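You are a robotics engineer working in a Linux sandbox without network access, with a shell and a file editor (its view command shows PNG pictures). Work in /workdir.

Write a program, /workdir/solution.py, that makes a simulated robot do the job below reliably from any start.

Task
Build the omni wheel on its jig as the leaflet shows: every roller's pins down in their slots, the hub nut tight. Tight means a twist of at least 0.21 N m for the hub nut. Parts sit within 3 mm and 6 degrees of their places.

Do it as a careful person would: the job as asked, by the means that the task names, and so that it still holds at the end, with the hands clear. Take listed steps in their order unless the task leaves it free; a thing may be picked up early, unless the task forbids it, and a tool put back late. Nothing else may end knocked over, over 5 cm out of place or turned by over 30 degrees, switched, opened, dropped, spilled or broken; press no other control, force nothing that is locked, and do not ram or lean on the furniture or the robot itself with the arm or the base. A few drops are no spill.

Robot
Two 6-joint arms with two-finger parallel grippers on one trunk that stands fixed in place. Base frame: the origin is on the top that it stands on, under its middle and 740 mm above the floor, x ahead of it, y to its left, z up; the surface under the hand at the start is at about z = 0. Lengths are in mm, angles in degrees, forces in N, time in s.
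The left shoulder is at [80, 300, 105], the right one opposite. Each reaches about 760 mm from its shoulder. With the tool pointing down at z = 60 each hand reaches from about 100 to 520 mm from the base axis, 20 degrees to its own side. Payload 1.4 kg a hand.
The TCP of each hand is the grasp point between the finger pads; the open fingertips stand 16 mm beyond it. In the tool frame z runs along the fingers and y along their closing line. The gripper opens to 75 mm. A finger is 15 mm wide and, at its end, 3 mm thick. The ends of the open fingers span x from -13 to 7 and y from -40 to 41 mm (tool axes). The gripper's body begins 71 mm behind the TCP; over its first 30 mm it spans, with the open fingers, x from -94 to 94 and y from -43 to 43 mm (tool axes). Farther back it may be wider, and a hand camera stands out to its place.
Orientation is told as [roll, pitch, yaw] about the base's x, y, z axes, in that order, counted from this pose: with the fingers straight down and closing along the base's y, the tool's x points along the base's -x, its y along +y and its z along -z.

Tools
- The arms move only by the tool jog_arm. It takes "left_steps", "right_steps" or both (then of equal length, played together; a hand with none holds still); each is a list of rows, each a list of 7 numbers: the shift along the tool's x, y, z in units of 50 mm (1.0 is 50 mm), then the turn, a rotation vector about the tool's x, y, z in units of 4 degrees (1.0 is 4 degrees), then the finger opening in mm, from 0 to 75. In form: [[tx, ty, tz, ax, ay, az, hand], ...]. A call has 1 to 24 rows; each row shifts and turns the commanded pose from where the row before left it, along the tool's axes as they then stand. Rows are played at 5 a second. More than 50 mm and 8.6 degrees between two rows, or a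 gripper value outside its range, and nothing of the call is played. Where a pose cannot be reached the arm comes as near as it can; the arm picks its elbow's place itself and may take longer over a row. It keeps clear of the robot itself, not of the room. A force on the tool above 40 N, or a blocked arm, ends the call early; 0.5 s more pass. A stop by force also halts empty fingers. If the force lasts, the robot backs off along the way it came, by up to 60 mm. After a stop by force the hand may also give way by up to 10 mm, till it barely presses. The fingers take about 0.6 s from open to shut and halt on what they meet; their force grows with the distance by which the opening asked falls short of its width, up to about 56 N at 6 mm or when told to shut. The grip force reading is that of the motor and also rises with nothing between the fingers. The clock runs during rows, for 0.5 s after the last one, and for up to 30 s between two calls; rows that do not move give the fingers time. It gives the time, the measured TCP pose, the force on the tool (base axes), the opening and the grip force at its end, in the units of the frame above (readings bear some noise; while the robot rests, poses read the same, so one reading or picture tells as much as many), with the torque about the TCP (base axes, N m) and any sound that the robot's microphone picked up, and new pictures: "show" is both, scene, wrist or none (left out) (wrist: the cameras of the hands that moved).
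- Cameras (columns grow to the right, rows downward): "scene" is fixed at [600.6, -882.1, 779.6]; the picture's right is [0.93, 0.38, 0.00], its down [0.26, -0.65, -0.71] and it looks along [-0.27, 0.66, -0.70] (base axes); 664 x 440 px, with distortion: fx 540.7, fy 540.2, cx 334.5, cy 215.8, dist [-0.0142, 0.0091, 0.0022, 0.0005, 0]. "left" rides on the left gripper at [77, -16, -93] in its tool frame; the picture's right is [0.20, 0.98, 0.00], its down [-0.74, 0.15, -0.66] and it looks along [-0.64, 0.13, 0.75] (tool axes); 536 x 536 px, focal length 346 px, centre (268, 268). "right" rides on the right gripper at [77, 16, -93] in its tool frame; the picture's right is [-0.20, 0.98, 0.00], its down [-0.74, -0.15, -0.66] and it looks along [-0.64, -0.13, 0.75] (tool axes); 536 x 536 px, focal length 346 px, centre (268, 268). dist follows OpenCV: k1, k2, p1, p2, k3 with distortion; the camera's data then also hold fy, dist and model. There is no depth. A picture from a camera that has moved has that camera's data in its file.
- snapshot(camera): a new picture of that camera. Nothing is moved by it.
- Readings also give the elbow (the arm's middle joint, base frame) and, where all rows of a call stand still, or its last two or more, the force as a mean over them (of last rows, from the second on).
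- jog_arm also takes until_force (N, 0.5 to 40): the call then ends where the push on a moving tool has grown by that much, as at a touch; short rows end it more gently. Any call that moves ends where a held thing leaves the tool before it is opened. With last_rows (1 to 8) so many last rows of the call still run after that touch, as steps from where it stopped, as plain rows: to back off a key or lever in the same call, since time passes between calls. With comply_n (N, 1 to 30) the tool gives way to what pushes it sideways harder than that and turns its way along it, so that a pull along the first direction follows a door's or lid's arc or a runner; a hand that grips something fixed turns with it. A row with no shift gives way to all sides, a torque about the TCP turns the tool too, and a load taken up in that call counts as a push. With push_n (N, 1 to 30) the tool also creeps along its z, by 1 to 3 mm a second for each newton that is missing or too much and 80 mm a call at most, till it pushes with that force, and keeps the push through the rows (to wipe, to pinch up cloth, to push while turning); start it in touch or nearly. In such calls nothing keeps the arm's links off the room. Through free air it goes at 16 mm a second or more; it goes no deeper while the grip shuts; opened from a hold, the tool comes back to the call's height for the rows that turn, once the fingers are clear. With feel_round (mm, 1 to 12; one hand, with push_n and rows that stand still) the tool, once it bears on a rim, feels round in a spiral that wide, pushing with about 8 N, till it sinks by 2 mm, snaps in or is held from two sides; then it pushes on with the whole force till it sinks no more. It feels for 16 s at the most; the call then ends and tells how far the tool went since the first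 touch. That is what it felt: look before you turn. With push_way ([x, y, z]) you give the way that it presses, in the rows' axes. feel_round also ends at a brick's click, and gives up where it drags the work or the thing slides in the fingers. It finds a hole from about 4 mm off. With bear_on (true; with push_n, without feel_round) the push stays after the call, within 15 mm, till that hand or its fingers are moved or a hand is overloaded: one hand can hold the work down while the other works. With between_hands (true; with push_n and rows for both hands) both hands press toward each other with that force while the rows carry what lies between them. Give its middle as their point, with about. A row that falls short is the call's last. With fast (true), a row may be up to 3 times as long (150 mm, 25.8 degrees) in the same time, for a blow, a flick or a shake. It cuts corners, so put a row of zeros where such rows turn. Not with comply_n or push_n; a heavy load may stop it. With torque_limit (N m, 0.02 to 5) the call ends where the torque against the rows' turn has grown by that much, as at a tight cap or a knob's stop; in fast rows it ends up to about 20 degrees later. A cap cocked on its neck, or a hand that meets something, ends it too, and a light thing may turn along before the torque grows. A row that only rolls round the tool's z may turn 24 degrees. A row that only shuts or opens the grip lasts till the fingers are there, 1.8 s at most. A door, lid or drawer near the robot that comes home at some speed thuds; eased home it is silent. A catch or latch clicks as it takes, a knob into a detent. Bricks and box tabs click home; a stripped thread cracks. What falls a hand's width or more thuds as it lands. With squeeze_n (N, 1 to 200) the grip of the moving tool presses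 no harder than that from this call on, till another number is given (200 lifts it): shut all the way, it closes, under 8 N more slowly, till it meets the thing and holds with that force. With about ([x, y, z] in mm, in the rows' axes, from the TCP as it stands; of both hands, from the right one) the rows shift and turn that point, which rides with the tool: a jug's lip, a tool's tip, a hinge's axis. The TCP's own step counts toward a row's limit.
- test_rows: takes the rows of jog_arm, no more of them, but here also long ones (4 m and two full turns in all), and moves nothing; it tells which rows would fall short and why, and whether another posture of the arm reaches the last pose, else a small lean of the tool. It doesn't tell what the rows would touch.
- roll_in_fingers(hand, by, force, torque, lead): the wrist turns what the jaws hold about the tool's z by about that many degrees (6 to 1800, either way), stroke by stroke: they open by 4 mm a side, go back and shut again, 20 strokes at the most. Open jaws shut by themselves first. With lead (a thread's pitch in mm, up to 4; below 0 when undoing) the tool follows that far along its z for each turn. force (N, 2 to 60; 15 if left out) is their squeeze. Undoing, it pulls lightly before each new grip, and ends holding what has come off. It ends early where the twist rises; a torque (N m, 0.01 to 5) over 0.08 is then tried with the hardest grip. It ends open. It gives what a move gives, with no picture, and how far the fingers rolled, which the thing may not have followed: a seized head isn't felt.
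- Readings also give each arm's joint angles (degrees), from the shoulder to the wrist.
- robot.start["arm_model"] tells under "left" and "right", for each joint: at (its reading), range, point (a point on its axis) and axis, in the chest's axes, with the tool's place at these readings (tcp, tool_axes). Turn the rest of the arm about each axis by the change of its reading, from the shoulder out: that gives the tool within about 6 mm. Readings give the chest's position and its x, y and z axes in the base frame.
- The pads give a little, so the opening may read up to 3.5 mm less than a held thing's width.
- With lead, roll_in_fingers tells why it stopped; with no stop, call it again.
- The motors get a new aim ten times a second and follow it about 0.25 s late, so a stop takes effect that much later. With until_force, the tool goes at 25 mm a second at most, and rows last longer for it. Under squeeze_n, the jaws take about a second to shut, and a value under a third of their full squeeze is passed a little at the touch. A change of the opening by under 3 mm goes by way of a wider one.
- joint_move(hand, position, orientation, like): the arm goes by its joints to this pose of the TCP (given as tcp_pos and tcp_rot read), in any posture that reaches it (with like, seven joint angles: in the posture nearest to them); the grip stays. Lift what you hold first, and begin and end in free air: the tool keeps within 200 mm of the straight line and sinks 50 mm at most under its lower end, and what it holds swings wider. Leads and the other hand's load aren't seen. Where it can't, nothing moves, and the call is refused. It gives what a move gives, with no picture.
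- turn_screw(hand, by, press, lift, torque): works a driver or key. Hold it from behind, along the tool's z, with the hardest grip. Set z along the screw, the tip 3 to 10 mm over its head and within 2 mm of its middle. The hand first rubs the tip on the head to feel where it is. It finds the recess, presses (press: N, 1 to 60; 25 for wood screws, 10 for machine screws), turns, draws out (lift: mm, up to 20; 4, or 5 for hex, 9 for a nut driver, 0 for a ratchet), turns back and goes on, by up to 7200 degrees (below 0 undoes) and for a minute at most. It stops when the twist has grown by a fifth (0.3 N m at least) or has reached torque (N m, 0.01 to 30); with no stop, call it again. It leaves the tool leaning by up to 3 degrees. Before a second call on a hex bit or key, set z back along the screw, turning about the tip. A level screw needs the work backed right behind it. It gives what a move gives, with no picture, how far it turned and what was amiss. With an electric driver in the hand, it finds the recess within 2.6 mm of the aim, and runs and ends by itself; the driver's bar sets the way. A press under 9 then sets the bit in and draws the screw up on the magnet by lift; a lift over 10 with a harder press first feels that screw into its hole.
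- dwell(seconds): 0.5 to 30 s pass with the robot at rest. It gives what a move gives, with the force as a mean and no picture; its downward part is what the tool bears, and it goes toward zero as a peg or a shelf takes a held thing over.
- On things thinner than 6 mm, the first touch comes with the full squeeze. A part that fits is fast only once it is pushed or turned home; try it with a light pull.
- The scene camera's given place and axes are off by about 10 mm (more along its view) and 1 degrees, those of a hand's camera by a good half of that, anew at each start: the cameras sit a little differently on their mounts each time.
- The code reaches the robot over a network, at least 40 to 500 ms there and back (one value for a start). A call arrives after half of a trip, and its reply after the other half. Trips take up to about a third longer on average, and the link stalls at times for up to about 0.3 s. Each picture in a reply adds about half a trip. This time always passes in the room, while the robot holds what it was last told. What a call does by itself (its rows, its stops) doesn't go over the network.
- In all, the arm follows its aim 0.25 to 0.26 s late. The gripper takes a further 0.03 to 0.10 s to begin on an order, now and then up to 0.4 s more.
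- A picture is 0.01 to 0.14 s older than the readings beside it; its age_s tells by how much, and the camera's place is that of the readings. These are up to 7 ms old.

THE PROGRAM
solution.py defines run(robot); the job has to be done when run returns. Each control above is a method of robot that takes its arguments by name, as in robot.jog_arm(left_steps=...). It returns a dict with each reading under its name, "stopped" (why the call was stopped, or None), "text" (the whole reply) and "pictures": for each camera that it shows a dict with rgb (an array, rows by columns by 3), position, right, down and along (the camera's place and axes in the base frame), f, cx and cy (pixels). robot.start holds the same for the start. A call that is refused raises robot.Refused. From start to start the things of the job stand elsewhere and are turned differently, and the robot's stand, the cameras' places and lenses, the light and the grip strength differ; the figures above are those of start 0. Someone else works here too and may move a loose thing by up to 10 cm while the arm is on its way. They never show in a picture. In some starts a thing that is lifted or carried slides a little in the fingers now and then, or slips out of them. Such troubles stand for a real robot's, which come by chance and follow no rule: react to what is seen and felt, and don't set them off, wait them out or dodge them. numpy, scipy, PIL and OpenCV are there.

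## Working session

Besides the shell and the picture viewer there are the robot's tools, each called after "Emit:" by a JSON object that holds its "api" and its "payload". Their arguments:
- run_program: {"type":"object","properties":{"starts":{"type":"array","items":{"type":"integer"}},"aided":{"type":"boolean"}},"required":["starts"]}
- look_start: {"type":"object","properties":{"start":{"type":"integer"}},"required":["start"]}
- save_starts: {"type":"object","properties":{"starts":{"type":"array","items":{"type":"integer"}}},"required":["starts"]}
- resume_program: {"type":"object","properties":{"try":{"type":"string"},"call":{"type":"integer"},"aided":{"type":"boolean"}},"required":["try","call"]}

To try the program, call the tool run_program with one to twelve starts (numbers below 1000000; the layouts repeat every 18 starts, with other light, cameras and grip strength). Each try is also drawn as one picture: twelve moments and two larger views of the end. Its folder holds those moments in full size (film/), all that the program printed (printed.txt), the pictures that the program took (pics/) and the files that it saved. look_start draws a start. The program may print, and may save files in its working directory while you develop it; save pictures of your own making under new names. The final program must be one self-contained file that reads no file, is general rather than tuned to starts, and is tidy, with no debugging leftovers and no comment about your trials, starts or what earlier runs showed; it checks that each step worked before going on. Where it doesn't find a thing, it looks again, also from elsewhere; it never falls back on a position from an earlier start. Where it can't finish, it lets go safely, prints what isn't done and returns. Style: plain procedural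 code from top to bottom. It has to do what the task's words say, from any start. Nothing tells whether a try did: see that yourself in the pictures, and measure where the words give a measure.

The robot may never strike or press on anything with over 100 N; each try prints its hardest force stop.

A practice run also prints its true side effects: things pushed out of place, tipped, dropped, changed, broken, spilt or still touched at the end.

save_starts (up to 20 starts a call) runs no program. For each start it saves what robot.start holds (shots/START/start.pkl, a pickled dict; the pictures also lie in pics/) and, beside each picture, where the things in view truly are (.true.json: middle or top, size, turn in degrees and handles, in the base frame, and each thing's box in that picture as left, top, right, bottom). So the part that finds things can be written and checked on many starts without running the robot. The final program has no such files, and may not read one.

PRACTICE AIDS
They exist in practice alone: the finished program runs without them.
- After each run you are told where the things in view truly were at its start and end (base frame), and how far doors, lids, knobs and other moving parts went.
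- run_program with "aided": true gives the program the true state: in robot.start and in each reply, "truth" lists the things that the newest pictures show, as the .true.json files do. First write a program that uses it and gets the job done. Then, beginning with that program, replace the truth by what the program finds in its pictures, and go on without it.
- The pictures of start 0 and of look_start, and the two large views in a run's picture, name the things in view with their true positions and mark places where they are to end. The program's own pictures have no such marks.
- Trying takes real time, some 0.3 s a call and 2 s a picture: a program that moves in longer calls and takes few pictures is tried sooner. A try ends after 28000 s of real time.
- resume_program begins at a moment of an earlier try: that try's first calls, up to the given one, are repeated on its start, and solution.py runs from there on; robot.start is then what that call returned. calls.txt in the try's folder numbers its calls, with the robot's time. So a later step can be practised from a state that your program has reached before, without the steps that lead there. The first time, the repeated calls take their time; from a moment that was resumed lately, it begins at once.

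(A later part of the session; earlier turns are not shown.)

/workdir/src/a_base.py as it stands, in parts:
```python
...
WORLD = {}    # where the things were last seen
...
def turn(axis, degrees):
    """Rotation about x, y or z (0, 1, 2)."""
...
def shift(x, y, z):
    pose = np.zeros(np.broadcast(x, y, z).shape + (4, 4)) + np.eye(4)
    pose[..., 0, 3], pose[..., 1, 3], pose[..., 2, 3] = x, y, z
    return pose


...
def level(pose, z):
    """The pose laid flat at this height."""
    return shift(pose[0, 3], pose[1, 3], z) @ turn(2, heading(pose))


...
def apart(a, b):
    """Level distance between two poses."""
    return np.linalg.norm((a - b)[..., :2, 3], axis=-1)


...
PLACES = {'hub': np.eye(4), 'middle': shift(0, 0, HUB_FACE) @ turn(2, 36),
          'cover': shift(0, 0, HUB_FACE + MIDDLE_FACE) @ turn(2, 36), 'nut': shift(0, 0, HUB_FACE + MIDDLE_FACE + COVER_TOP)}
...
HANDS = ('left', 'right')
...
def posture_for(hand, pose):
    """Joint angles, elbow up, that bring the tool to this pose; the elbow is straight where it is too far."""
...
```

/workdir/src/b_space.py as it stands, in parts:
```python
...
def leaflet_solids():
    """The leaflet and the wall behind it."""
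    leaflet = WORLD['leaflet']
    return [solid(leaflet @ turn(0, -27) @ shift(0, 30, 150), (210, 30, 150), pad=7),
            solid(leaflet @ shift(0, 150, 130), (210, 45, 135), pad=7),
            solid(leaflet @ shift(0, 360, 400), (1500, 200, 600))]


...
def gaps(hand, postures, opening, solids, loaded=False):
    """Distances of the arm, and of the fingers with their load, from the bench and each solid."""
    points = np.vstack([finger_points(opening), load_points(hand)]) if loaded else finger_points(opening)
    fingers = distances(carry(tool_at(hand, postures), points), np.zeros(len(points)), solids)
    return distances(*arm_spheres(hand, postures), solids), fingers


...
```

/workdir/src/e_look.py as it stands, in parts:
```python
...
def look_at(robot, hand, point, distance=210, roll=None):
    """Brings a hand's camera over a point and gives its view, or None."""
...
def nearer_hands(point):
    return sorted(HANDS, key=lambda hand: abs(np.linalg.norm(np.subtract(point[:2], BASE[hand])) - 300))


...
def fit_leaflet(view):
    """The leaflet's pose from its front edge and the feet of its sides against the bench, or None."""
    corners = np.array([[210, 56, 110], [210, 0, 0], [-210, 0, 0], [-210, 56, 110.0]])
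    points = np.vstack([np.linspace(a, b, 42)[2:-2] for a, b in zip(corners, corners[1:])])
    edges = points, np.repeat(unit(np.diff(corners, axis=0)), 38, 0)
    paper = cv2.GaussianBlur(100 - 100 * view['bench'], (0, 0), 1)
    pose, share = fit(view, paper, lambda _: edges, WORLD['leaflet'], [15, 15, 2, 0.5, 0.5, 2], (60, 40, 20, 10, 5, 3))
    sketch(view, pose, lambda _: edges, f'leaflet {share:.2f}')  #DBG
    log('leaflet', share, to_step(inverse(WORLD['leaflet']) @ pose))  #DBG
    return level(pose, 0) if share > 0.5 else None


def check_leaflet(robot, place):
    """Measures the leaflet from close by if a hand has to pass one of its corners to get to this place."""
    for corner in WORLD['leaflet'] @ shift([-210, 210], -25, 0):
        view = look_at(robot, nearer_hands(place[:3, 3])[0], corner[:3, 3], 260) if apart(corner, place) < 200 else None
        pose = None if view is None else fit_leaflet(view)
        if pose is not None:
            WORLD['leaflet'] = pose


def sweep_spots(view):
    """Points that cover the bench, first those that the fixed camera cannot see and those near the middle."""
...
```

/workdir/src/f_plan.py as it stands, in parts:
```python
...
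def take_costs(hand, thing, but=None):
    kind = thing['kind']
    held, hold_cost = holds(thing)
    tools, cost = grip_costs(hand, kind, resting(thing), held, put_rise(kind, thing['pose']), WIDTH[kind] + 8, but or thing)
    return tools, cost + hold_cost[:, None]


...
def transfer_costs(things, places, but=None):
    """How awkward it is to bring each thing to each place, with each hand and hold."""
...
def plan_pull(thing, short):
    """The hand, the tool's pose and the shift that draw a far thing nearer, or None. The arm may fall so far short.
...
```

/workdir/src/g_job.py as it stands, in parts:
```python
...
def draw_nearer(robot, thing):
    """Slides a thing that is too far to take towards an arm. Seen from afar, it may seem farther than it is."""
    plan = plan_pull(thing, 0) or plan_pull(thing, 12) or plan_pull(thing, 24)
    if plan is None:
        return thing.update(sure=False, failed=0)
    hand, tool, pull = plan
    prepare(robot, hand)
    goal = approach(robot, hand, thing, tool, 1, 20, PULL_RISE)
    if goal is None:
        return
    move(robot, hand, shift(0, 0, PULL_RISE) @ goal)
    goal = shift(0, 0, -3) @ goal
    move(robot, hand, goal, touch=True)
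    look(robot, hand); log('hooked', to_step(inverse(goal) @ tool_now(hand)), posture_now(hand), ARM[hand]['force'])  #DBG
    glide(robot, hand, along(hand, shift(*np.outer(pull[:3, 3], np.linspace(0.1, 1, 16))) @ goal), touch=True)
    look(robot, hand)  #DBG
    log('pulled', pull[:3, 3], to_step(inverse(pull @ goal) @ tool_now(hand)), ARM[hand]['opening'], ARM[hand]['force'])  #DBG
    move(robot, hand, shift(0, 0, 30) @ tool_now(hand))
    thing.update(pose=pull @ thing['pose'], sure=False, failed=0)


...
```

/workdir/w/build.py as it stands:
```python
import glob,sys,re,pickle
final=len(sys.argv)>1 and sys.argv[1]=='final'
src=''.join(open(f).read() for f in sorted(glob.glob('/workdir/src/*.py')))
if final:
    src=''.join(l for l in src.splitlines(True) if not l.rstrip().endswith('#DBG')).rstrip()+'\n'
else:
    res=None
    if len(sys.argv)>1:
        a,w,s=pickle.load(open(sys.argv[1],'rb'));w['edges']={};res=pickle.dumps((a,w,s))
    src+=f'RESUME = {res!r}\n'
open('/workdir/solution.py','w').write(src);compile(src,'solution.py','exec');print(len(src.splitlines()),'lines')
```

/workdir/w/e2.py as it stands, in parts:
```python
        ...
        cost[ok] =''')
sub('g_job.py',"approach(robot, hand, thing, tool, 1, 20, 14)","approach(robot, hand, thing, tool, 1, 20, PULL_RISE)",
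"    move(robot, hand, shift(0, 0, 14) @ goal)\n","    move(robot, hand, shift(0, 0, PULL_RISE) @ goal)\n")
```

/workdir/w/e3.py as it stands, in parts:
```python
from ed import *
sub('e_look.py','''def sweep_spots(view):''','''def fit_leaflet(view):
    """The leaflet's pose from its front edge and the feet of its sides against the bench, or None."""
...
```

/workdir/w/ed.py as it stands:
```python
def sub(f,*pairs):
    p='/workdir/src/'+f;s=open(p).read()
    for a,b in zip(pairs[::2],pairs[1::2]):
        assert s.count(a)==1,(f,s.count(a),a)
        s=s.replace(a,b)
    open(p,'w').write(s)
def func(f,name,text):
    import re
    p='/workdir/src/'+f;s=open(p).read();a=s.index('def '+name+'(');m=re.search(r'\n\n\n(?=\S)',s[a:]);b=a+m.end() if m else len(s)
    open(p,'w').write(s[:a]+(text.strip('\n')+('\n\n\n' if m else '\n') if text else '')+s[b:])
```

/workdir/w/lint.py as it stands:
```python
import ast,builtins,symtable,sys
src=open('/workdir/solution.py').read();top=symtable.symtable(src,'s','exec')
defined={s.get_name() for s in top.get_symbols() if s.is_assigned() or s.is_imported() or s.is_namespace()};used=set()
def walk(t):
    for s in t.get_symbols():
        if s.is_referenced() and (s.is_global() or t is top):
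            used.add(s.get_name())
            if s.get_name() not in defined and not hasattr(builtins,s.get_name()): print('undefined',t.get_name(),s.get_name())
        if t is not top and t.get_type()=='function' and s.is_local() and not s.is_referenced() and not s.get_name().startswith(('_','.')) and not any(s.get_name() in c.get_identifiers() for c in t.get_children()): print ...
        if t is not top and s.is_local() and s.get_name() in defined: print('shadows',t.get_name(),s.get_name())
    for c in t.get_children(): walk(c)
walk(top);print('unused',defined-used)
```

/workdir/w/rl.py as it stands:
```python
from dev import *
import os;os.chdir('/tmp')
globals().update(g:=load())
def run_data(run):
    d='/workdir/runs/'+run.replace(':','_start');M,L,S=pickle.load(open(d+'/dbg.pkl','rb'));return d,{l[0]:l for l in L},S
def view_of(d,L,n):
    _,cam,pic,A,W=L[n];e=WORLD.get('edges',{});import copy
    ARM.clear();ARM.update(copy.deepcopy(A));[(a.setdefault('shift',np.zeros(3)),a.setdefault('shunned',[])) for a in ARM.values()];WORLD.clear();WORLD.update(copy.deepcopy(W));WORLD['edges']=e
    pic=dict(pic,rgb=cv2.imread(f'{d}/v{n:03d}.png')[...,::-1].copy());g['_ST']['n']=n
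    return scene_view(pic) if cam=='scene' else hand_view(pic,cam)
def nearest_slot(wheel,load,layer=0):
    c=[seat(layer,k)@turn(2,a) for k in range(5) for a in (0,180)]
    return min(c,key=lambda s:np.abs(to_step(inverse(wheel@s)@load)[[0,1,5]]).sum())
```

View /workdir/w/a.png

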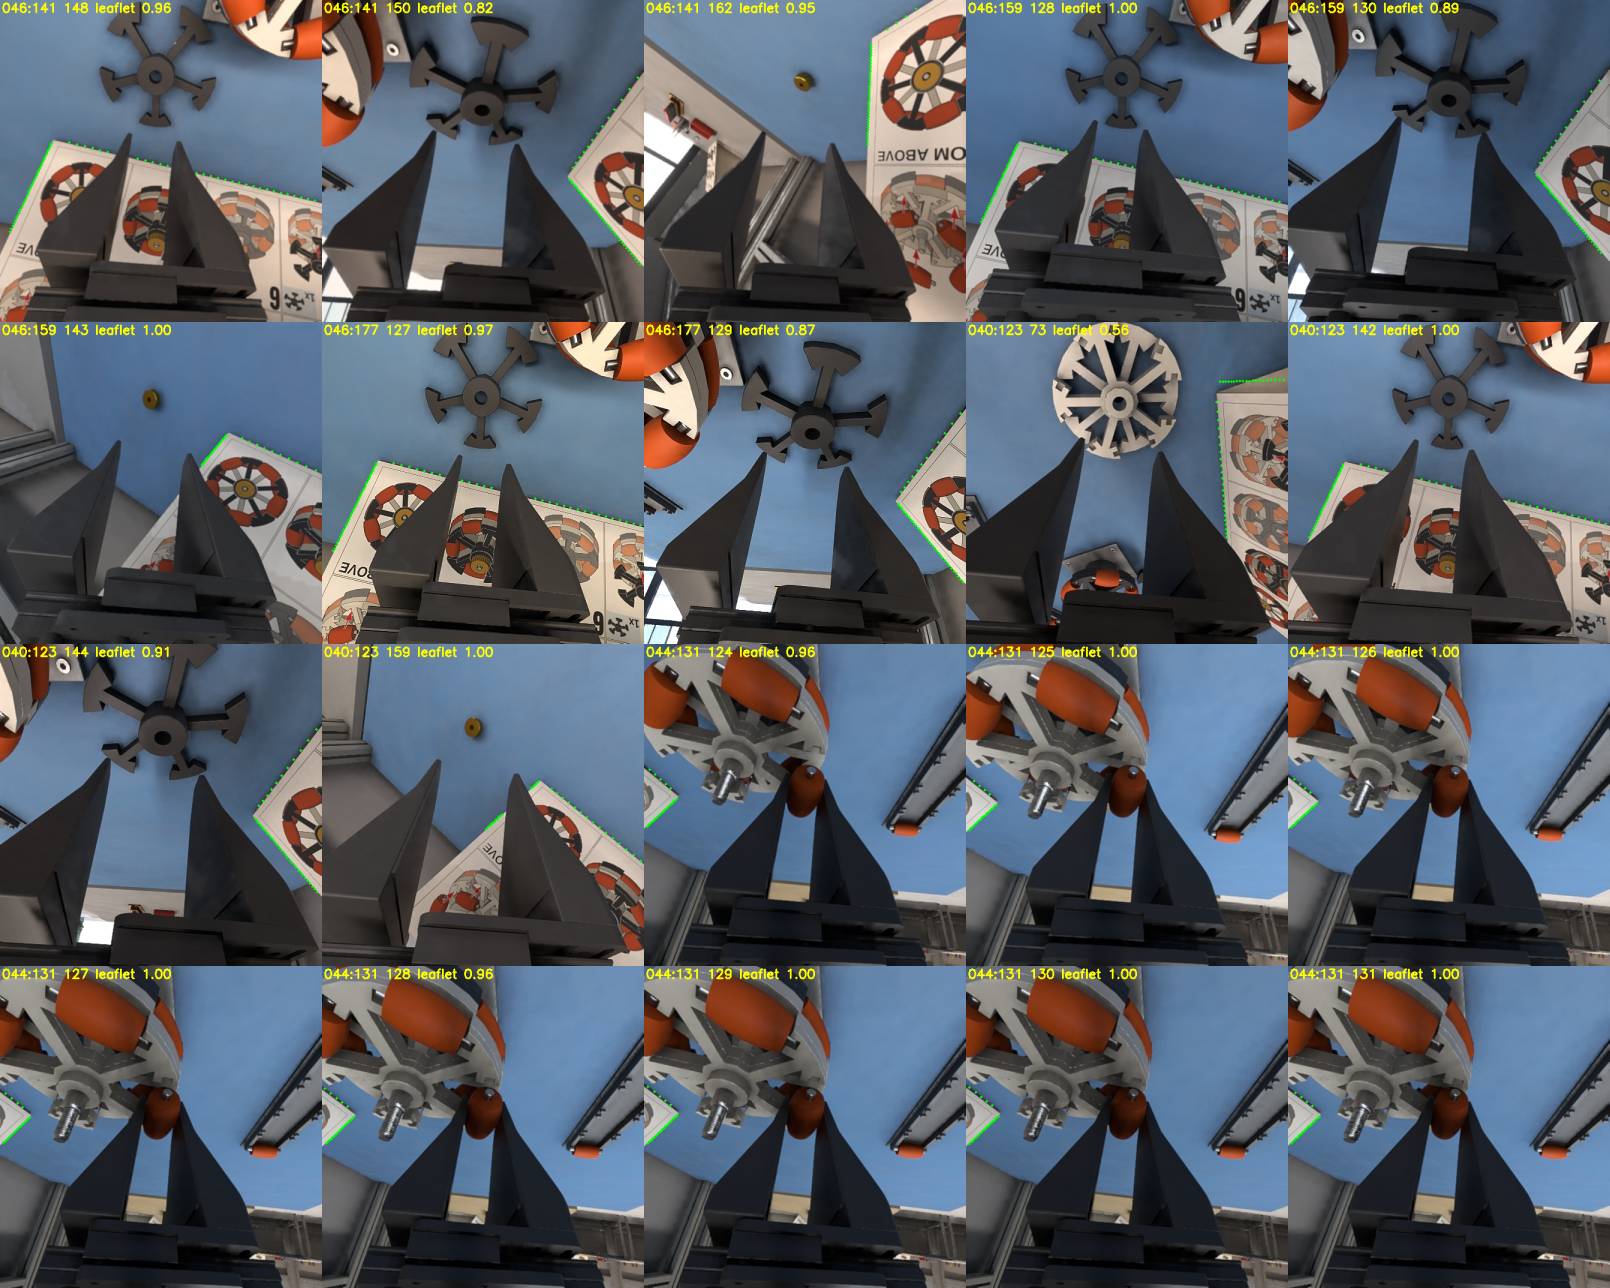

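```bash
cd /workdir/w; cat > e4.py <<'E'
from ed import *
sub('e_look.py',"[15, 15, 2, 0.5, 0.5, 2], (60, 40, 20, 10, 5, 3))","[15, 15, 1.5, 0.4, 0.4, 2], (60, 40, 20, 10, 5, 3))",
"return level(pose, 0) if share > 0.5 else None","return level(pose, 0) if share > 0.65 else None")
func('e_look.py','check_leaflet','''
def check_leaflet(robot, place):
    """Measures the leaflet from close by if a hand has to pass one of its corners to get to this place."""
    for side in (-1, 1):
        if apart(WORLD['leaflet'] @ shift(210 * side, 0, 0), place) < 200:
            view = look_at(robot, nearer_hands(place[:3, 3])[0], (WORLD['leaflet'] @ [160 * side, -25, 0, 1])[:3], 280)
            pose = None if view is None else fit_leaflet(view)
            if pose is not None:
                WORLD['leaflet'] = pose
''')
sub('g_job.py',"    plan = plan_pull(thing, 0) or","    check_leaflet(robot, thing['pose'])\n    plan = plan_pull(thing, 0) or")
E
python3 e4.py; python3 lf5.py 046:141 046:159 046:177 040:123 | cut -c1-160 | head -50
cat > lf6.py <<'E'
from rl import *
rng=np.random.default_rng(int(sys.argv[1]))
T=shift(400,355,0)@turn(2,-3)@shift(0,-96.5,0)
def true_gap(hand,tools,T):
    old=WORLD['leaflet']; WORLD['leaflet']=T; s=[(a,b,c,0) for a,b,c,_ in leaflet_solids()]; WORLD['leaflet']=old
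    return min(x[:,1:].min() for x in gaps(hand,posture_for(hand,np.array(tools)),40,s))
for run,n in (('046:141',162),('046:159',143),('046:177',140),('043:123',159)):
  for k in range(5):
    d,L,S=run_data(run); v=view_of(d,L,n+1)
    real=shift(3,1,0)@T
    e=rng.normal([0,-2,-0.7],[2,3,0.8]); WORLD['leaflet']=real@shift(210+e[0],e[1],0)@turn(2,e[2])@shift(-210,0,0)
    th=[t for t in WORLD['loose'] if t['kind']=='nut'][0]; th['pose']=shift(*rng.normal(0,2,2),0)@th['pose']; th['failed']=0
    out=f'{run} e{e.round(0)}'
    for step in range(4):
        easiest=min(take_costs(h,th)[1].min() for h in HANDS)
        if easiest<=28:
            tools,cost=take_costs('left',th); h,j=np.unravel_index(cost.argmin(),cost.shape); tl=tools[h,j]
            tr=transfer_costs([th],[WORLD['wheel']@PLACES['nut']],th).min()
            out+=f" | take {easiest:.0f}/{tr:.0f} at {th['pose'][:2,3].round()} gap {true_gap('left',[shift(0,0,8)@tl@shift(0,0,-b) for b in (40,20,0)]+[tl,shift(0,0,22)@tl],real):.0f}"; break
        p=plan_pull(th,0) or plan_pull(th,12) or plan_pull(th,24)
        if p is None: out+=' | NO PLAN'; break
        hand,tool,pull=p
        out+=f" | pull {pull[:2,3].round()} gap {true_gap(hand,[shift(0,0,14)@tool@shift(0,0,-37),shift(0,0,30)@pull@tool]+[shift(*(pull[:3,3]*f))@tool for f in np.linspace(0,1,12)],real):.0f}"
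        L_=np.linalg.norm(pull[:3,3]); th['pose']=shift(*(pull[:3,3]*(L_-rng.uniform(2,12))/L_))@th['pose']
    print(out)
E
python3 lf6.py 0
```

```text
046:141 148 left 210 before [ 9.4 -9.8 -1.0] after [ 2.1 -3.8  4.2 -1.1 -1.1 -0.8] leaflet 0.95 67
046:141 150 left 210 before [ 9.4 -9.8 -1.0] after [ 3.2  1.9  2.2 -1.5 -0.6 -0.2] leaflet 0.75 51
046:141 162 left 210 before [ 9.4 -9.8 -1.0] after [ 6.4  4.1  1.9 -0.7 -0.6  3.7] leaflet 0.95 42
046:159 128 left 210 before [  6.4 -10.0  -1.0] after [ 4.0 -0.1  4.8 -1.2 -1.3 -0.6] leaflet 1.00 60
046:159 130 left 210 before [  6.4 -10.0  -1.0] after [ 3.8  1.6  2.6 -1.6 -0.7 -0.4] leaflet 0.85 47
046:159 143 left 210 before [  6.4 -10.0  -1.0] after [ 5.1  1.6  1.9 -0.3 -0.5  0.3] leaflet 1.00 31
046:177 127 left 210 before [  6.1 -10.6  -2.0] after [ 2.1 -4.5  4.0 -1.0 -1.1 -0.9] leaflet 0.97 66
046:177 129 left 210 before [  6.1 -10.6  -2.0] after [ 2.9  1.2  2.3 -1.5 -0.6 -0.3] leaflet 0.70 47
040:123 73 left -210 before [18.7 -1.3 -2.0] after [-9.7  0.9 -0.3 -0.0 -0.1 -0.5] leaflet 0.56 43
040:123 142 left 210 before [ 18.4 -16.0  -2.0] after [ 2.3 -3.5  4.3 -1.1 -1.1 -0.9] leaflet 1.00 56
040:123 144 left 210 before [ 18.4 -16.0  -2.0] after [ 4.1  2.6  2.3 -1.6 -0.6  0.1] leaflet 0.91 44
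040:123 159 left 210 before [ 18.4 -16.0  -2.0] after [ 4.7  1.8  3.0 -0.2 -0.8  0.3] leaflet 1.00 33
046:141 e[ 0.0 -2.0 -0.0] | pull [-40.0   2.0] gap 18 | pull [-31.0 -25.0] gap 14 | take 13/13 at [693.0 224.0] gap 22
046:141 e[ 2.0 -4.0 -2.0] | pull [-40.0   2.0] gap 16 | pull [-31.0 -25.0] gap 12 | take 10/11 at [687.0 221.0] gap 23
046:141 e[-2.0 -4.0 -1.0] | pull [-40.0   2.0] gap 16 | pull [-31.0 -25.0] gap 8 | take 10/10 at [683.0 222.0] gap 24
046:141 e[ 3.0 -4.0 -0.0] | pull [-40.0   2.0] gap 15 | pull [-31.0 -25.0] gap 13 | take 13/13 at [698.0 227.0] gap 22
046:141 e[-1.0 -1.0 -2.0] | pull [-40.0   2.0] gap 16 | pull [-40.0   1.0] gap 8 | take 14/15 at [682.0 245.0] gap 13
046:159 e[ 1.0 -4.0 -1.0] | pull [-39.0  -7.0] gap 17 | pull [-40.0   1.0] gap 12 | take 14/14 at [683.0 241.0] gap 17
046:159 e[ 3.0  0.0 -0.0] | pull [-40.0   2.0] gap 15 | pull [-31.0 -25.0] gap 12 | take 9/10 at [687.0 223.0] gap 22
046:159 e[ 3.0 -1.0 -2.0] | pull [-40.0   2.0] gap 15 | take 22/23 at [714.0 245.0] gap 12
046:159 e[ 1.0 -1.0 -0.0] | pull [-39.0  10.0] gap 16 | pull [-31.0 -25.0] gap 9 | take 10/11 at [686.0 227.0] gap 20
046:159 e[ 3.0 -3.0 -0.0] | pull [-40.0   2.0] gap 15 | pull [-31.0 -25.0] gap 13 | take 13/14 at [693.0 225.0] gap 27
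046:177 e[-4.0 -2.0 -0.0] | pull [-40.0   3.0] gap 9 | pull [-40.0   1.0] gap 7 | take 15/16 at [680.0 246.0] gap 11
046:177 e[ 4.0 -6.0 -1.0] | pull [-40.0   2.0] gap 16 | pull [-31.0 -25.0] gap 9 | take 13/13 at [689.0 225.0] gap 21
046:177 e[-1.0 -3.0 -2.0] | pull [-40.0   2.0] gap 14 | take 13/14 at [706.0 247.0] gap 20
046:177 e[ 3.0 -4.0  1.0] | pull [-40.0   2.0] gap 17 | pull [-40.0   0.0] gap 10 | take 23/24 at [688.0 249.0] gap 16
046:177 e[ 0.0  1.0 -1.0] | pull [-39.0  10.0] gap 17 | take 19/20 at [709.0 251.0] gap 18
043:123 e[ 1.0  1.0 -1.0] | pull [-40.0   2.0] gap 16 | pull [-31.0 -25.0] gap 13 | take 9/9 at [689.0 223.0] gap 21
043:123 e[ 1.0 -9.0 -0.0] | pull [-39.0  -7.0] gap 18 | pull [-31.0 -25.0] gap 14 | take 13/13 at [692.0 219.0] gap 24
043:123 e[ 1.0 -4.0  0.0] | pull [ -95.0 -103.0] gap 15 | take 9/9 at [660.0 147.0] gap 38
043:123 e[ 2.0  1.0 -1.0] | pull [-40.0   2.0] gap 16 | take 21/21 at [710.0 246.0] gap 12
043:123 e[-3.0 -1.0 -1.0] | pull [-39.0  10.0] gap 16 | pull [-31.0 -26.0] gap 7 | take 10/10 at [686.0 230.0] gap 19
```

```bash
cd /workdir; python3 w/build.py; python3 w/lint.py | head -20
```

```text
2272 lines
shadows shift z
shadows level z
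shadows ring radius
shadows at_height z
unused local star one
shadows post radius
shadows seat z
shadows arm_solids radius
shadows arm_spheres z
shadows finger_points z
shadows load_points z
unused local find_way shoulder
unused local find_way elbow
unused local find_way wrist
unused local find_way roll
shadows ray_to z
shadows scene_view radius
shadows scene_view z
unused local slide dx
unused local slide dy
```

Emit:
{"api": "run_program", "payload": {"starts": [195,213,231,249,267,149,167,160,178,165,163,164]}}

```text
start 195: the program ran to its end; ended at 1191 s after 571 calls; force stops 0; side effects: none; picture: runs/047_start195/film.png
truly, at the start (base frame, mm): middle spoke plate middle [232.0, 141.0, 16.0], turned 35.0 degrees; cover plate middle [481.0, 142.0, 10.0], turned 95.0 degrees; roller middle [199.0, -67.0, 16.0], turned -22.0 degrees; roller middle [241.0, -84.0, 16.0], turned -22.0 degrees; roller middle [284.0, -101.0, 16.0], turned -22.0 degrees; roller middle [327.0, -119.0, 16.0], turned -22.0 degrees; roller middle [369.0, -136.0, 16.0], turned -22.0 degrees; roller middle [467.0, -136.0, 16.0], turned 11.0 degrees; roller middle [512.0, -127.0, 16.0], turned 11.0 degrees; roller middle [557.0, -119.0, 16.0], turned 11.0 degrees; roller middle [603.0, -110.0, 16.0], turned 11.0 degrees; roller middle [648.0, -101.0, 16.0], turned 11.0 degrees; hub nut middle [742.0, 240.0, 8.0], turned -52.0 degrees; leaflet middle [400.0, 355.0, 133.0], turned -3.0 degrees; wheel hub middle [399.0, 40.0, 72.0], turned 0.0 degrees; roller holder middle [284.0, -101.0, 9.0], turned -22.0 degrees
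truly, at the end (base frame, mm): middle spoke plate middle [400.0, 40.0, 70.0], turned 68.0 degrees; cover plate middle [401.0, 42.0, 88.0], turned 68.0 degrees; roller middle [449.0, 38.0, 51.0], turned -3.0 degrees; roller middle [388.0, 87.0, 75.0], turned 104.0 degrees; roller middle [418.0, 85.0, 51.0], turned 69.0 degrees; roller middle [412.0, -7.0, 51.0], turned -75.0 degrees; roller middle [362.0, 71.0, 51.0], turned -39.0 degrees; roller middle [438.0, 10.0, 75.0], turned -40.0 degrees; roller middle [382.0, -5.0, 75.0], turned 69.0 degrees; roller middle [352.0, 43.0, 75.0], turned 177.0 degrees; roller middle [442.0, 67.0, 75.0], turned 32.0 degrees; hub nut middle [400.0, 40.0, 105.0], turned -142.0 degrees; leaflet middle [400.0, 355.0, 133.0], turned -3.0 degrees; wheel hub middle [399.0, 40.0, 72.0], turned -3.0 degrees; roller holder middle [286.0, -102.0, 9.0], turned -22.0 degrees; roller holder middle [556.0, -119.0, 9.0], turned 11.0 degrees
The wheel is built; the nut took a twist of 0.48 N m.

start 213: the program ran to its end; ended at 1350 s after 772 calls; force stops 0; side effects: none; picture: runs/047_start213/film.png
truly, at the start (base frame, mm): middle spoke plate middle [232.0, 141.0, 16.0], turned 35.0 degrees; cover plate middle [481.0, 142.0, 10.0], turned 95.0 degrees; roller middle [199.0, -67.0, 16.0], turned -22.0 degrees; roller middle [241.0, -84.0, 16.0], turned -22.0 degrees; roller middle [284.0, -101.0, 16.0], turned -22.0 degrees; roller middle [327.0, -119.0, 16.0], turned -22.0 degrees; roller middle [369.0, -136.0, 16.0], turned -22.0 degrees; roller middle [467.0, -136.0, 16.0], turned 11.0 degrees; roller middle [512.0, -127.0, 16.0], turned 11.0 degrees; roller middle [557.0, -119.0, 16.0], turned 11.0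 degrees; roller middle [603.0, -110.0, 16.0], turned 11.0 degrees; roller middle [648.0, -101.0, 16.0], turned 11.0 degrees; hub nut middle [742.0, 240.0, 8.0], turned -52.0 degrees; leaflet middle [400.0, 355.0, 133.0], turned -3.0 degrees; wheel hub middle [399.0, 40.0, 72.0], turned 0.0 degrees; roller holder middle [284.0, -101.0, 9.0], turned -22.0 degrees
truly, at the end (base frame, mm): middle spoke plate middle [400.0, 40.0, 70.0], turned 71.0 degrees; cover plate middle [401.0, 41.0, 88.0], turned 71.0 degrees; roller middle [386.0, 87.0, 75.0], turned 107.0 degrees; roller middle [417.0, 86.0, 51.0], turned 71.0 degrees; roller middle [361.0, 70.0, 51.0], turned -37.0 degrees; roller middle [414.0, -7.0, 51.0], turned -73.0 degrees; roller middle [359.0, 13.0, 51.0], turned 35.0 degrees; roller middle [439.0, 10.0, 75.0], turned -37.0 degrees; roller middle [351.0, 41.0, 75.0], turned 179.0 degrees; roller middle [383.0, -6.0, 75.0], turned -109.0 degrees; roller middle [440.0, 68.0, 75.0], turned 35.0 degrees; hub nut middle [400.0, 40.0, 105.0], turned -119.0 degrees; leaflet middle [400.0, 355.0, 133.0], turned -3.0 degrees; wheel hub middle [399.0, 40.0, 72.0], turned -1.0 degrees; roller holder middle [285.0, -101.0, 9.0], turned -22.0 degrees; roller holder middle [557.0, -119.0, 9.0], turned 11.0 degrees
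The wheel is built; the nut took a twist of 0.47 N m.

start 231: the program ran to its end; ended at 1385 s after 725 calls; force stops 0; side effects: none; picture: runs/047_start231/film.png
truly, at the start (base frame, mm): middle spoke plate middle [232.0, 141.0, 16.0], turned 35.0 degrees; cover plate middle [481.0, 142.0, 10.0], turned 95.0 degrees; roller middle [199.0, -67.0, 16.0], turned -22.0 degrees; roller middle [241.0, -84.0, 16.0], turned -22.0 degrees; roller middle [284.0, -101.0, 16.0], turned -22.0 degrees; roller middle [327.0, -119.0, 16.0], turned -22.0 degrees; roller middle [369.0, -136.0, 16.0], turned -22.0 degrees; roller middle [467.0, -136.0, 16.0], turned 11.0 degrees; roller middle [512.0, -127.0, 16.0], turned 11.0 degrees; roller middle [557.0, -119.0, 16.0], turned 11.0 degrees; roller middle [603.0, -110.0, 16.0], turned 11.0 degrees; roller middle [648.0, -101.0, 16.0], turned 11.0 degrees; hub nut middle [742.0, 240.0, 8.0], turned -52.0 degrees; leaflet middle [400.0, 355.0, 133.0], turned -3.0 degrees; wheel hub middle [399.0, 40.0, 72.0], turned 0.0 degrees; roller holder middle [284.0, -101.0, 9.0], turned -22.0 degrees
truly, at the end (base frame, mm): middle spoke plate middle [400.0, 40.0, 70.0], turned 70.0 degrees; cover plate middle [401.0, 42.0, 88.0], turned 70.0 degrees; roller middle [449.0, 38.0, 51.0], turned -2.0 degrees; roller middle [387.0, 87.0, 75.0], turned 106.0 degrees; roller middle [417.0, 86.0, 51.0], turned 70.0 degrees; roller middle [361.0, 70.0, 51.0], turned -38.0 degrees; roller middle [413.0, -7.0, 51.0], turned -74.0 degrees; roller middle [359.0, 13.0, 51.0], turned 34.0 degrees; roller middle [438.0, 10.0, 75.0], turned -38.0 degrees; roller middle [351.0, 42.0, 75.0], turned 178.0 degrees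; roller middle [441.0, 67.0, 75.0], turned 34.0 degrees; roller middle [383.0, -5.0, 75.0], turned 70.0 degrees; hub nut middle [400.0, 40.0, 105.0], turned 171.0 degrees; leaflet middle [400.0, 355.0, 133.0], turned -3.0 degrees; wheel hub middle [399.0, 40.0, 72.0], turned -2.0 degrees; roller holder middle [285.0, -102.0, 9.0], turned -22.0 degrees
The wheel is built; the nut took a twist of 0.49 N m.

start 249: the program ran to its end; ended at 1301 s after 607 calls; force stops 0; side effects: none; picture: runs/047_start249/film.png
truly, at the start (base frame, mm): middle spoke plate middle [232.0, 141.0, 16.0], turned 35.0 degrees; cover plate middle [481.0, 142.0, 10.0], turned 95.0 degrees; roller middle [199.0, -67.0, 16.0], turned -22.0 degrees; roller middle [241.0, -84.0, 16.0], turned -22.0 degrees; roller middle [284.0, -101.0, 16.0], turned -22.0 degrees; roller middle [327.0, -119.0, 16.0], turned -22.0 degrees; roller middle [369.0, -136.0, 16.0], turned -22.0 degrees; roller middle [467.0, -136.0, 16.0], turned 11.0 degrees; roller middle [512.0, -127.0, 16.0], turned 11.0 degrees; roller middle [557.0, -119.0, 16.0], turned 11.0 degrees; roller middle [603.0, -110.0, 16.0], turned 11.0 degrees; roller middle [648.0, -101.0, 16.0], turned 11.0 degrees; hub nut middle [742.0, 240.0, 8.0], turned -52.0 degrees; leaflet middle [400.0, 355.0, 133.0], turned -3.0 degrees; wheel hub middle [399.0, 40.0, 72.0], turned 0.0 degrees; roller holder middle [284.0, -101.0, 9.0], turned -22.0 degrees
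truly, at the end (base frame, mm): middle spoke plate middle [400.0, 40.0, 70.0], turned 67.0 degrees; cover plate middle [400.0, 41.0, 88.0], turned 67.0 degrees; roller middle [389.0, 87.0, 75.0], turned 103.0 degrees; roller middle [351.0, 44.0, 75.0], turned -5.0 degrees; roller middle [419.0, 85.0, 51.0], turned 68.0 degrees; roller middle [411.0, -8.0, 51.0], turned -77.0 degrees; roller middle [358.0, 14.0, 51.0], turned -148.0 degrees; roller middle [381.0, -5.0, 75.0], turned -113.0 degrees; roller middle [436.0, 8.0, 75.0], turned -41.0 degrees; roller middle [442.0, 65.0, 75.0], turned 31.0 degrees; hub nut middle [400.0, 40.0, 105.0], turned -142.0 degrees; leaflet middle [400.0, 355.0, 133.0], turned -3.0 degrees; wheel hub middle [399.0, 40.0, 72.0], turned -4.0 degrees; roller holder middle [283.0, -101.0, 9.0], turned -22.0 degrees; roller holder middle [555.0, -119.0, 9.0], turned 11.0 degrees
The wheel is built; the nut took a twist of 0.45 N m.

start 267: the program ran to its end; ended at 1097 s after 592 calls; force stops 0; side effects: none; picture: runs/047_start267/film.png
truly, at the start (base frame, mm): middle spoke plate middle [232.0, 141.0, 16.0], turned 35.0 degrees; cover plate middle [481.0, 142.0, 10.0], turned 95.0 degrees; roller middle [199.0, -67.0, 16.0], turned -22.0 degrees; roller middle [241.0, -84.0, 16.0], turned -22.0 degrees; roller middle [284.0, -101.0, 16.0], turned -22.0 degrees; roller middle [327.0, -119.0, 16.0], turned -22.0 degrees; roller middle [369.0, -136.0, 16.0], turned -22.0 degrees; roller middle [467.0, -136.0, 16.0], turned 11.0 degrees; roller middle [512.0, -127.0, 16.0], turned 11.0 degrees; roller middle [557.0, -119.0, 16.0], turned 11.0 degrees; roller middle [603.0, -110.0, 16.0], turned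 11.0 degrees; roller middle [648.0, -101.0, 16.0], turned 11.0 degrees; hub nut middle [742.0, 240.0, 8.0], turned -52.0 degrees; leaflet middle [400.0, 355.0, 133.0], turned -3.0 degrees; wheel hub middle [399.0, 40.0, 72.0], turned 0.0 degrees; roller holder middle [284.0, -101.0, 9.0], turned -22.0 degrees
truly, at the end (base frame, mm): middle spoke plate middle [400.0, 40.0, 70.0], turned 69.0 degrees; cover plate middle [401.0, 41.0, 88.0], turned 69.0 degrees; roller middle [449.0, 38.0, 51.0], turned -3.0 degrees; roller middle [388.0, 87.0, 75.0], turned 105.0 degrees; roller middle [362.0, 70.0, 51.0], turned -39.0 degrees; roller middle [412.0, -7.0, 51.0], turned -75.0 degrees; roller middle [359.0, 13.0, 51.0], turned 33.0 degrees; roller middle [438.0, 9.0, 75.0], turned -39.0 degrees; roller middle [351.0, 42.0, 75.0], turned -3.0 degrees; roller middle [382.0, -6.0, 75.0], turned -111.0 degrees; roller middle [442.0, 66.0, 75.0], turned 33.0 degrees; hub nut middle [400.0, 40.0, 105.0], turned -145.0 degrees; leaflet middle [400.0, 355.0, 133.0], turned -3.0 degrees; wheel hub middle [399.0, 40.0, 72.0], turned -3.0 degrees; roller holder middle [284.0, -102.0, 9.0], turned -23.0 degrees; roller holder middle [556.0, -117.0, 9.0], turned 11.0 degrees
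The wheel is built; the nut took a twist of 0.46 N m.

start 149: the program ran to its end; ended at 1134 s after 605 calls; force stops 0; side effects: none; picture: runs/047_start149/film.png
truly, at the start (base frame, mm): middle spoke plate middle [729.0, 2.0, 16.0], turned 104.0 degrees; cover plate middle [202.0, -130.0, 10.0], turned 166.0 degrees; roller middle [606.0, 126.0, 16.0], turned 174.0 degrees; roller middle [560.0, 131.0, 16.0], turned 174.0 degrees; roller middle [514.0, 136.0, 16.0], turned 174.0 degrees; roller middle [469.0, 141.0, 16.0], turned 174.0 degrees; roller middle [423.0, 147.0, 16.0], turned 174.0 degrees; roller middle [297.0, 15.0, 16.0], turned -173.0 degrees; roller middle [252.0, 9.0, 16.0], turned -173.0 degrees; roller middle [206.0, 3.0, 16.0], turned -173.0 degrees; roller middle [160.0, -2.0, 16.0], turned -173.0 degrees; roller middle [115.0, -8.0, 16.0], turned -173.0 degrees; hub nut middle [65.0, 81.0, 8.0], turned 48.0 degrees; leaflet middle [355.0, -348.0, 133.0], turned -173.0 degrees; wheel hub middle [401.0, -40.0, 72.0], turned 180.0 degrees; roller holder middle [514.0, 136.0, 9.0], turned 174.0 degrees
truly, at the end (base frame, mm): middle spoke plate middle [400.0, -40.0, 70.0], turned 105.0 degrees; cover plate middle [398.0, -40.0, 88.0], turned 177.0 degrees; roller middle [412.0, -88.0, 75.0], turned -75.0 degrees; roller middle [362.0, -9.0, 75.0], turned 141.0 degrees; roller middle [417.0, 5.0, 75.0], turned -111.0 degrees; roller middle [388.0, 7.0, 51.0], turned -76.0 degrees; roller middle [351.0, -37.0, 51.0], turned 176.0 degrees; roller middle [359.0, -67.0, 75.0], turned -147.0 degrees; roller middle [449.0, -43.0, 75.0], turned -3.0 degrees; roller middle [382.0, -86.0, 51.0], turned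 68.0 degrees; roller middle [438.0, -71.0, 51.0], turned 140.0 degrees; hub nut middle [400.0, -40.0, 105.0], turned -100.0 degrees; leaflet middle [355.0, -348.0, 133.0], turned -173.0 degrees; wheel hub middle [401.0, -40.0, 72.0], turned 176.0 degrees; roller holder middle [206.0, 3.0, 9.0], turned -173.0 degrees; roller holder middle [512.0, 137.0, 9.0], turned 174.0 degrees
The wheel is built; the nut took a twist of 0.46 N m.

start 167: the program ran to its end; ended at 1159 s after 632 calls; force stops 0; side effects: none; picture: runs/047_start167/film.png
truly, at the start (base frame, mm): middle spoke plate middle [729.0, 2.0, 16.0], turned 104.0 degrees; cover plate middle [202.0, -130.0, 10.0], turned 166.0 degrees; roller middle [606.0, 126.0, 16.0], turned 174.0 degrees; roller middle [560.0, 131.0, 16.0], turned 174.0 degrees; roller middle [514.0, 136.0, 16.0], turned 174.0 degrees; roller middle [469.0, 141.0, 16.0], turned 174.0 degrees; roller middle [423.0, 147.0, 16.0], turned 174.0 degrees; roller middle [297.0, 15.0, 16.0], turned -173.0 degrees; roller middle [252.0, 9.0, 16.0], turned -173.0 degrees; roller middle [206.0, 3.0, 16.0], turned -173.0 degrees; roller middle [160.0, -2.0, 16.0], turned -173.0 degrees; roller middle [115.0, -8.0, 16.0], turned -173.0 degrees; hub nut middle [65.0, 81.0, 8.0], turned 48.0 degrees; leaflet middle [355.0, -348.0, 133.0], turned -173.0 degrees; wheel hub middle [401.0, -40.0, 72.0], turned 180.0 degrees; roller holder middle [514.0, 136.0, 9.0], turned 174.0 degrees
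truly, at the end (base frame, mm): middle spoke plate middle [400.0, -40.0, 70.0], turned 106.0 degrees; cover plate middle [399.0, -40.0, 88.0], turned 177.0 degrees; roller middle [414.0, -87.0, 75.0], turned -74.0 degrees; roller middle [362.0, -10.0, 75.0], turned 142.0 degrees; roller middle [418.0, 6.0, 75.0], turned -110.0 degrees; roller middle [387.0, 7.0, 51.0], turned -75.0 degrees; roller middle [441.0, -13.0, 51.0], turned 34.0 degrees; roller middle [383.0, -86.0, 51.0], turned 69.0 degrees; roller middle [439.0, -71.0, 51.0], turned 142.0 degrees; roller middle [351.0, -38.0, 51.0], turned 178.0 degrees; roller middle [360.0, -67.0, 75.0], turned -146.0 degrees; roller middle [449.0, -42.0, 75.0], turned 178.0 degrees; hub nut middle [400.0, -40.0, 105.0], turned -87.0 degrees; leaflet middle [355.0, -348.0, 133.0], turned -173.0 degrees; wheel hub middle [401.0, -40.0, 72.0], turned 178.0 degrees; roller holder middle [208.0, 3.0, 9.0], turned -173.0 degrees
The wheel is built; the nut took a twist of 0.48 N m.

start 160: the program ran to its end; ended at 1096 s after 617 calls; force stops 0; side effects: none; picture: runs/047_start160/film.png
truly, at the start (base frame, mm): middle spoke plate middle [341.0, -1.0, 16.0], turned -60.0 degrees; cover plate middle [565.0, -299.0, 10.0], turned -46.0 degrees; roller middle [116.0, -162.0, 16.0], turned -12.0 degrees; roller middle [161.0, -171.0, 16.0], turned -12.0 degrees; roller middle [206.0, -180.0, 16.0], turned -12.0 degrees; roller middle [251.0, -190.0, 16.0], turned -12.0 degrees; roller middle [353.0, -298.0, 16.0], turned -61.0 degrees; roller middle [375.0, -338.0, 16.0], turned -61.0 degrees; roller middle [397.0, -378.0, 16.0], turned -61.0 degrees; roller middle [420.0, -418.0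, 16.0], turned -61.0 degrees; roller middle [442.0, -458.0, 16.0], turned -61.0 degrees; hub nut middle [777.0, -272.0, 8.0], turned -158.0 degrees; roller holder middle [397.0, -378.0, 9.0], turned -61.0 degrees; wheel hub middle [416.0, -147.0, 72.0], turned -45.0 degrees; roller holder middle [206.0, -180.0, 9.0], turned -12.0 degrees; leaflet middle [662.0, 54.0, 133.0], turned -44.0 degrees
truly, at the end (base frame, mm): middle spoke plate middle [417.0, -149.0, 70.0], turned -49.0 degrees; cover plate middle [419.0, -148.0, 88.0], turned 23.0 degrees; roller middle [443.0, -107.0, 75.0], turned 59.0 degrees; roller middle [465.0, -160.0, 75.0], turned 167.0 degrees; roller middle [422.0, -198.0, 75.0], turned -85.0 degrees; roller middle [386.0, -112.0, 75.0], turned -49.0 degrees; roller middle [450.0, -186.0, 51.0], turned -49.0 degrees; roller middle [373.0, -168.0, 75.0], turned -157.0 degrees; roller middle [370.0, -138.0, 51.0], turned -13.0 degrees; roller middle [392.0, -190.0, 51.0], turned -121.0 degrees; roller middle [462.0, -130.0, 51.0], turned -157.0 degrees; roller middle [413.0, -100.0, 51.0], turned -85.0 degrees; hub nut middle [417.0, -149.0, 105.0], turned -173.0 degrees; roller holder middle [397.0, -378.0, 9.0], turned -61.0 degrees; roller holder middle [207.0, -180.0, 9.0], turned -12.0 degrees; leaflet middle [662.0, 54.0, 133.0], turned -44.0 degrees
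The wheel is built; the nut took a twist of 0.48 N m.

start 178: the program ran to its end; ended at 1103 s after 572 calls; force stops 0; side effects: none; picture: runs/047_start178/film.png
truly, at the start (base frame, mm): middle spoke plate middle [341.0, -1.0, 16.0], turned -60.0 degrees; cover plate middle [565.0, -299.0, 10.0], turned -46.0 degrees; roller middle [116.0, -162.0, 16.0], turned -12.0 degrees; roller middle [161.0, -171.0, 16.0], turned -12.0 degrees; roller middle [206.0, -180.0, 16.0], turned -12.0 degrees; roller middle [251.0, -190.0, 16.0], turned -12.0 degrees; roller middle [296.0, -199.0, 16.0], turned -12.0 degrees; roller middle [353.0, -298.0, 16.0], turned -61.0 degrees; roller middle [375.0, -338.0, 16.0], turned -61.0 degrees; roller middle [397.0, -378.0, 16.0], turned -61.0 degrees; roller middle [420.0, -418.0, 16.0], turned -61.0 degrees; roller middle [442.0, -458.0, 16.0], turned -61.0 degrees; hub nut middle [777.0, -272.0, 8.0], turned -158.0 degrees; roller holder middle [397.0, -378.0, 9.0], turned -61.0 degrees; wheel hub middle [416.0, -147.0, 72.0], turned -45.0 degrees; roller holder middle [206.0, -180.0, 9.0], turned -12.0 degrees
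truly, at the end (base frame, mm): middle spoke plate middle [417.0, -149.0, 70.0], turned -49.0 degrees; cover plate middle [418.0, -150.0, 88.0], turned -49.0 degrees; roller middle [373.0, -168.0, 75.0], turned -157.0 degrees; roller middle [465.0, -160.0, 75.0], turned 167.0 degrees; roller middle [392.0, -191.0, 51.0], turned -121.0 degrees; roller middle [386.0, -112.0, 75.0], turned -49.0 degrees; roller middle [442.0, -107.0, 75.0], turned -121.0 degrees; roller middle [370.0, -138.0, 51.0], turned -13.0 degrees; roller middle [421.0, -198.0, 75.0], turned -85.0 degrees; roller middle [449.0, -186.0, 51.0], turned -48.0 degrees; roller middle [413.0, -100.0, 51.0], turned -84.0 degrees; hub nut middle [417.0, -149.0, 105.0], turned -172.0 degrees; roller holder middle [398.0, -379.0, 9.0], turned -61.0 degrees; roller holder middle [208.0, -181.0, 9.0], turned -12.0 degrees; wheel hub middle [416.0, -147.0, 72.0], turned -48.0 degrees; leaflet middle [662.0, 54.0, 133.0], turned -44.0 degrees
The wheel is built; the nut took a twist of 0.49 N m.

start 165: the program ran to its end; ended at 1057 s after 557 calls; force stops 0; side effects: none; picture: runs/047_start165/film.png
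truly, at the start (base frame, mm): middle spoke plate middle [674.0, 277.0, 16.0], turned -129.0 degrees; cover plate middle [299.0, -38.0, 10.0], turned 24.0 degrees; roller middle [421.0, 325.0, 16.0], turned -145.0 degrees; roller middle [384.0, 298.0, 16.0], turned -145.0 degrees; roller middle [346.0, 272.0, 16.0], turned -145.0 degrees; roller middle [227.0, 163.0, 16.0], turned -133.0 degrees; roller middle [196.0, 129.0, 16.0], turned -133.0 degrees; roller middle [165.0, 96.0, 16.0], turned -133.0 degrees; roller middle [133.0, 62.0, 16.0], turned -133.0 degrees; roller middle [102.0, 28.0, 16.0], turned -133.0 degrees; hub nut middle [77.0, -89.0, 8.0], turned -26.0 degrees; roller holder middle [346.0, 272.0, 9.0], turned -145.0 degrees; wheel hub middle [383.0, 114.0, 72.0], turned -135.0 degrees; roller holder middle [165.0, 96.0, 9.0], turned -133.0 degrees; leaflet middle [636.0, -58.0, 133.0], turned -140.0 degrees
truly, at the end (base frame, mm): middle spoke plate middle [382.0, 113.0, 70.0], turned -137.0 degrees; cover plate middle [382.0, 114.0, 88.0], turned 79.0 degrees; roller middle [339.0, 137.0, 51.0], turned -29.0 degrees; roller middle [402.0, 69.0, 51.0], turned -65.0 degrees; roller middle [392.0, 161.0, 51.0], turned -101.0 degrees; roller middle [424.0, 89.0, 75.0], turned -29.0 degrees; roller middle [430.0, 119.0, 51.0], turned -174.0 degrees; roller middle [372.0, 65.0, 75.0], turned -101.0 degrees; roller middle [418.0, 146.0, 75.0], turned -138.0 degrees; roller middle [333.0, 107.0, 75.0], turned -173.0 degrees; roller middle [346.0, 80.0, 51.0], turned -137.0 degrees; roller middle [362.0, 157.0, 75.0], turned -65.0 degrees; hub nut middle [382.0, 113.0, 105.0], turned -2.0 degrees; wheel hub middle [383.0, 114.0, 72.0], turned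 -137.0 degrees; roller holder middle [164.0, 96.0, 9.0], turned -133.0 degrees; leaflet middle [636.0, -58.0, 133.0], turned -140.0 degrees
The wheel is built; the nut took a twist of 0.54 N m.

start 163: the program ran to its end; ended at 968 s after 535 calls; force stops 0; side effects: none; picture: runs/047_start163/film.png
truly, at the start (base frame, mm): middle spoke plate middle [366.0, 158.0, 16.0], turned 132.0 degrees; cover plate middle [449.0, -333.0, 10.0], turned -2.0 degrees; roller middle [160.0, 67.0, 16.0], turned -93.0 degrees; roller middle [158.0, 21.0, 16.0], turned -93.0 degrees; roller middle [156.0, -25.0, 16.0], turned -93.0 degrees; roller middle [154.0, -71.0, 16.0], turned -93.0 degrees; roller middle [152.0, -117.0, 16.0], turned -93.0 degrees; roller middle [287.0, -324.0, 16.0], turned -86.0 degrees; roller middle [290.0, -370.0, 16.0], turned -86.0 degrees; roller middle [293.0, -416.0, 16.0], turned -86.0 degrees; roller middle [296.0, -462.0, 16.0], turned -86.0 degrees; roller middle [298.0, -507.0, 16.0], turned -86.0 degrees; hub nut middle [414.0, -501.0, 8.0], turned -162.0 degrees; wheel hub middle [340.0, -199.0, 72.0], turned -90.0 degrees; roller holder middle [293.0, -416.0, 9.0], turned -86.0 degrees; leaflet middle [621.0, -227.0, 133.0], turned -90.0 degrees
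truly, at the end (base frame, mm): middle spoke plate middle [340.0, -200.0, 70.0], turned 51.0 degrees; cover plate middle [341.0, -199.0, 88.0], turned 51.0 degrees; roller middle [310.0, -238.0, 75.0], turned 51.0 degrees; roller middle [387.0, -187.0, 75.0], turned 15.0 degrees; roller middle [295.0, -182.0, 75.0], turned -21.0 degrees; roller middle [343.0, -151.0, 75.0], turned -93.0 degrees; roller middle [293.0, -213.0, 51.0], turned 15.0 degrees; roller middle [314.0, -159.0, 51.0], turned -56.0 degrees; roller middle [370.0, -162.0, 51.0], turned -129.0 degrees; hub nut middle [340.0, -200.0, 105.0], turned -137.0 degrees; roller holder middle [293.0, -416.0, 9.0], turned -86.0 degrees
The wheel is built; the nut took a twist of 0.56 N m.

start 164: the program ran to its end; ended at 1087 s after 542 calls; force stops 0; side effects: none; picture: runs/047_start164/film.png
truly, at the start (base frame, mm): middle spoke plate middle [606.0, 301.0, 16.0], turned -8.0 degrees; cover plate middle [315.0, 1.0, 10.0], turned -1.0 degrees; roller middle [555.0, 461.0, 16.0], turned -156.0 degrees; roller middle [513.0, 442.0, 16.0], turned -156.0 degrees; roller middle [471.0, 423.0, 16.0], turned -156.0 degrees; roller middle [429.0, 404.0, 16.0], turned -156.0 degrees; roller middle [387.0, 385.0, 16.0], turned -156.0 degrees; roller middle [266.0, 144.0, 16.0], turned -165.0 degrees; roller middle [221.0, 133.0, 16.0], turned -165.0 degrees; roller middle [177.0, 121.0, 16.0], turned -165.0 degrees; roller middle [132.0, 109.0, 16.0], turned -165.0 degrees; roller middle [88.0, 97.0, 16.0], turned -165.0 degrees; hub nut middle [345.0, -170.0, 8.0], turned 57.0 degrees; wheel hub middle [383.0, 185.0, 72.0], turned -135.0 degrees; roller holder middle [471.0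, 423.0, 9.0], turned -156.0 degrees; roller holder middle [177.0, 121.0, 9.0], turned -165.0 degrees
truly, at the end (base frame, mm): middle spoke plate middle [382.0, 184.0, 70.0], turned -66.0 degrees; cover plate middle [383.0, 183.0, 88.0], turned -66.0 degrees; roller middle [418.0, 217.0, 75.0], turned 42.0 degrees; roller middle [362.0, 229.0, 75.0], turned -66.0 degrees; roller middle [333.0, 179.0, 75.0], turned -174.0 degrees; roller middle [371.0, 136.0, 75.0], turned -102.0 degrees; roller middle [424.0, 159.0, 75.0], turned 150.0 degrees; roller middle [339.0, 208.0, 51.0], turned -30.0 degrees; roller middle [401.0, 139.0, 51.0], turned -66.0 degrees; roller middle [430.0, 189.0, 51.0], turned -174.0 degrees; roller middle [345.0, 151.0, 51.0], turned -138.0 degrees; hub nut middle [382.0, 184.0, 105.0], turned 47.0 degrees; roller holder middle [177.0, 120.0, 9.0], turned -165.0 degrees; leaflet middle [582.0, -36.0, 133.0], turned -133.0 degrees
The wheel is built; the nut took a twist of 0.57 N m.
```

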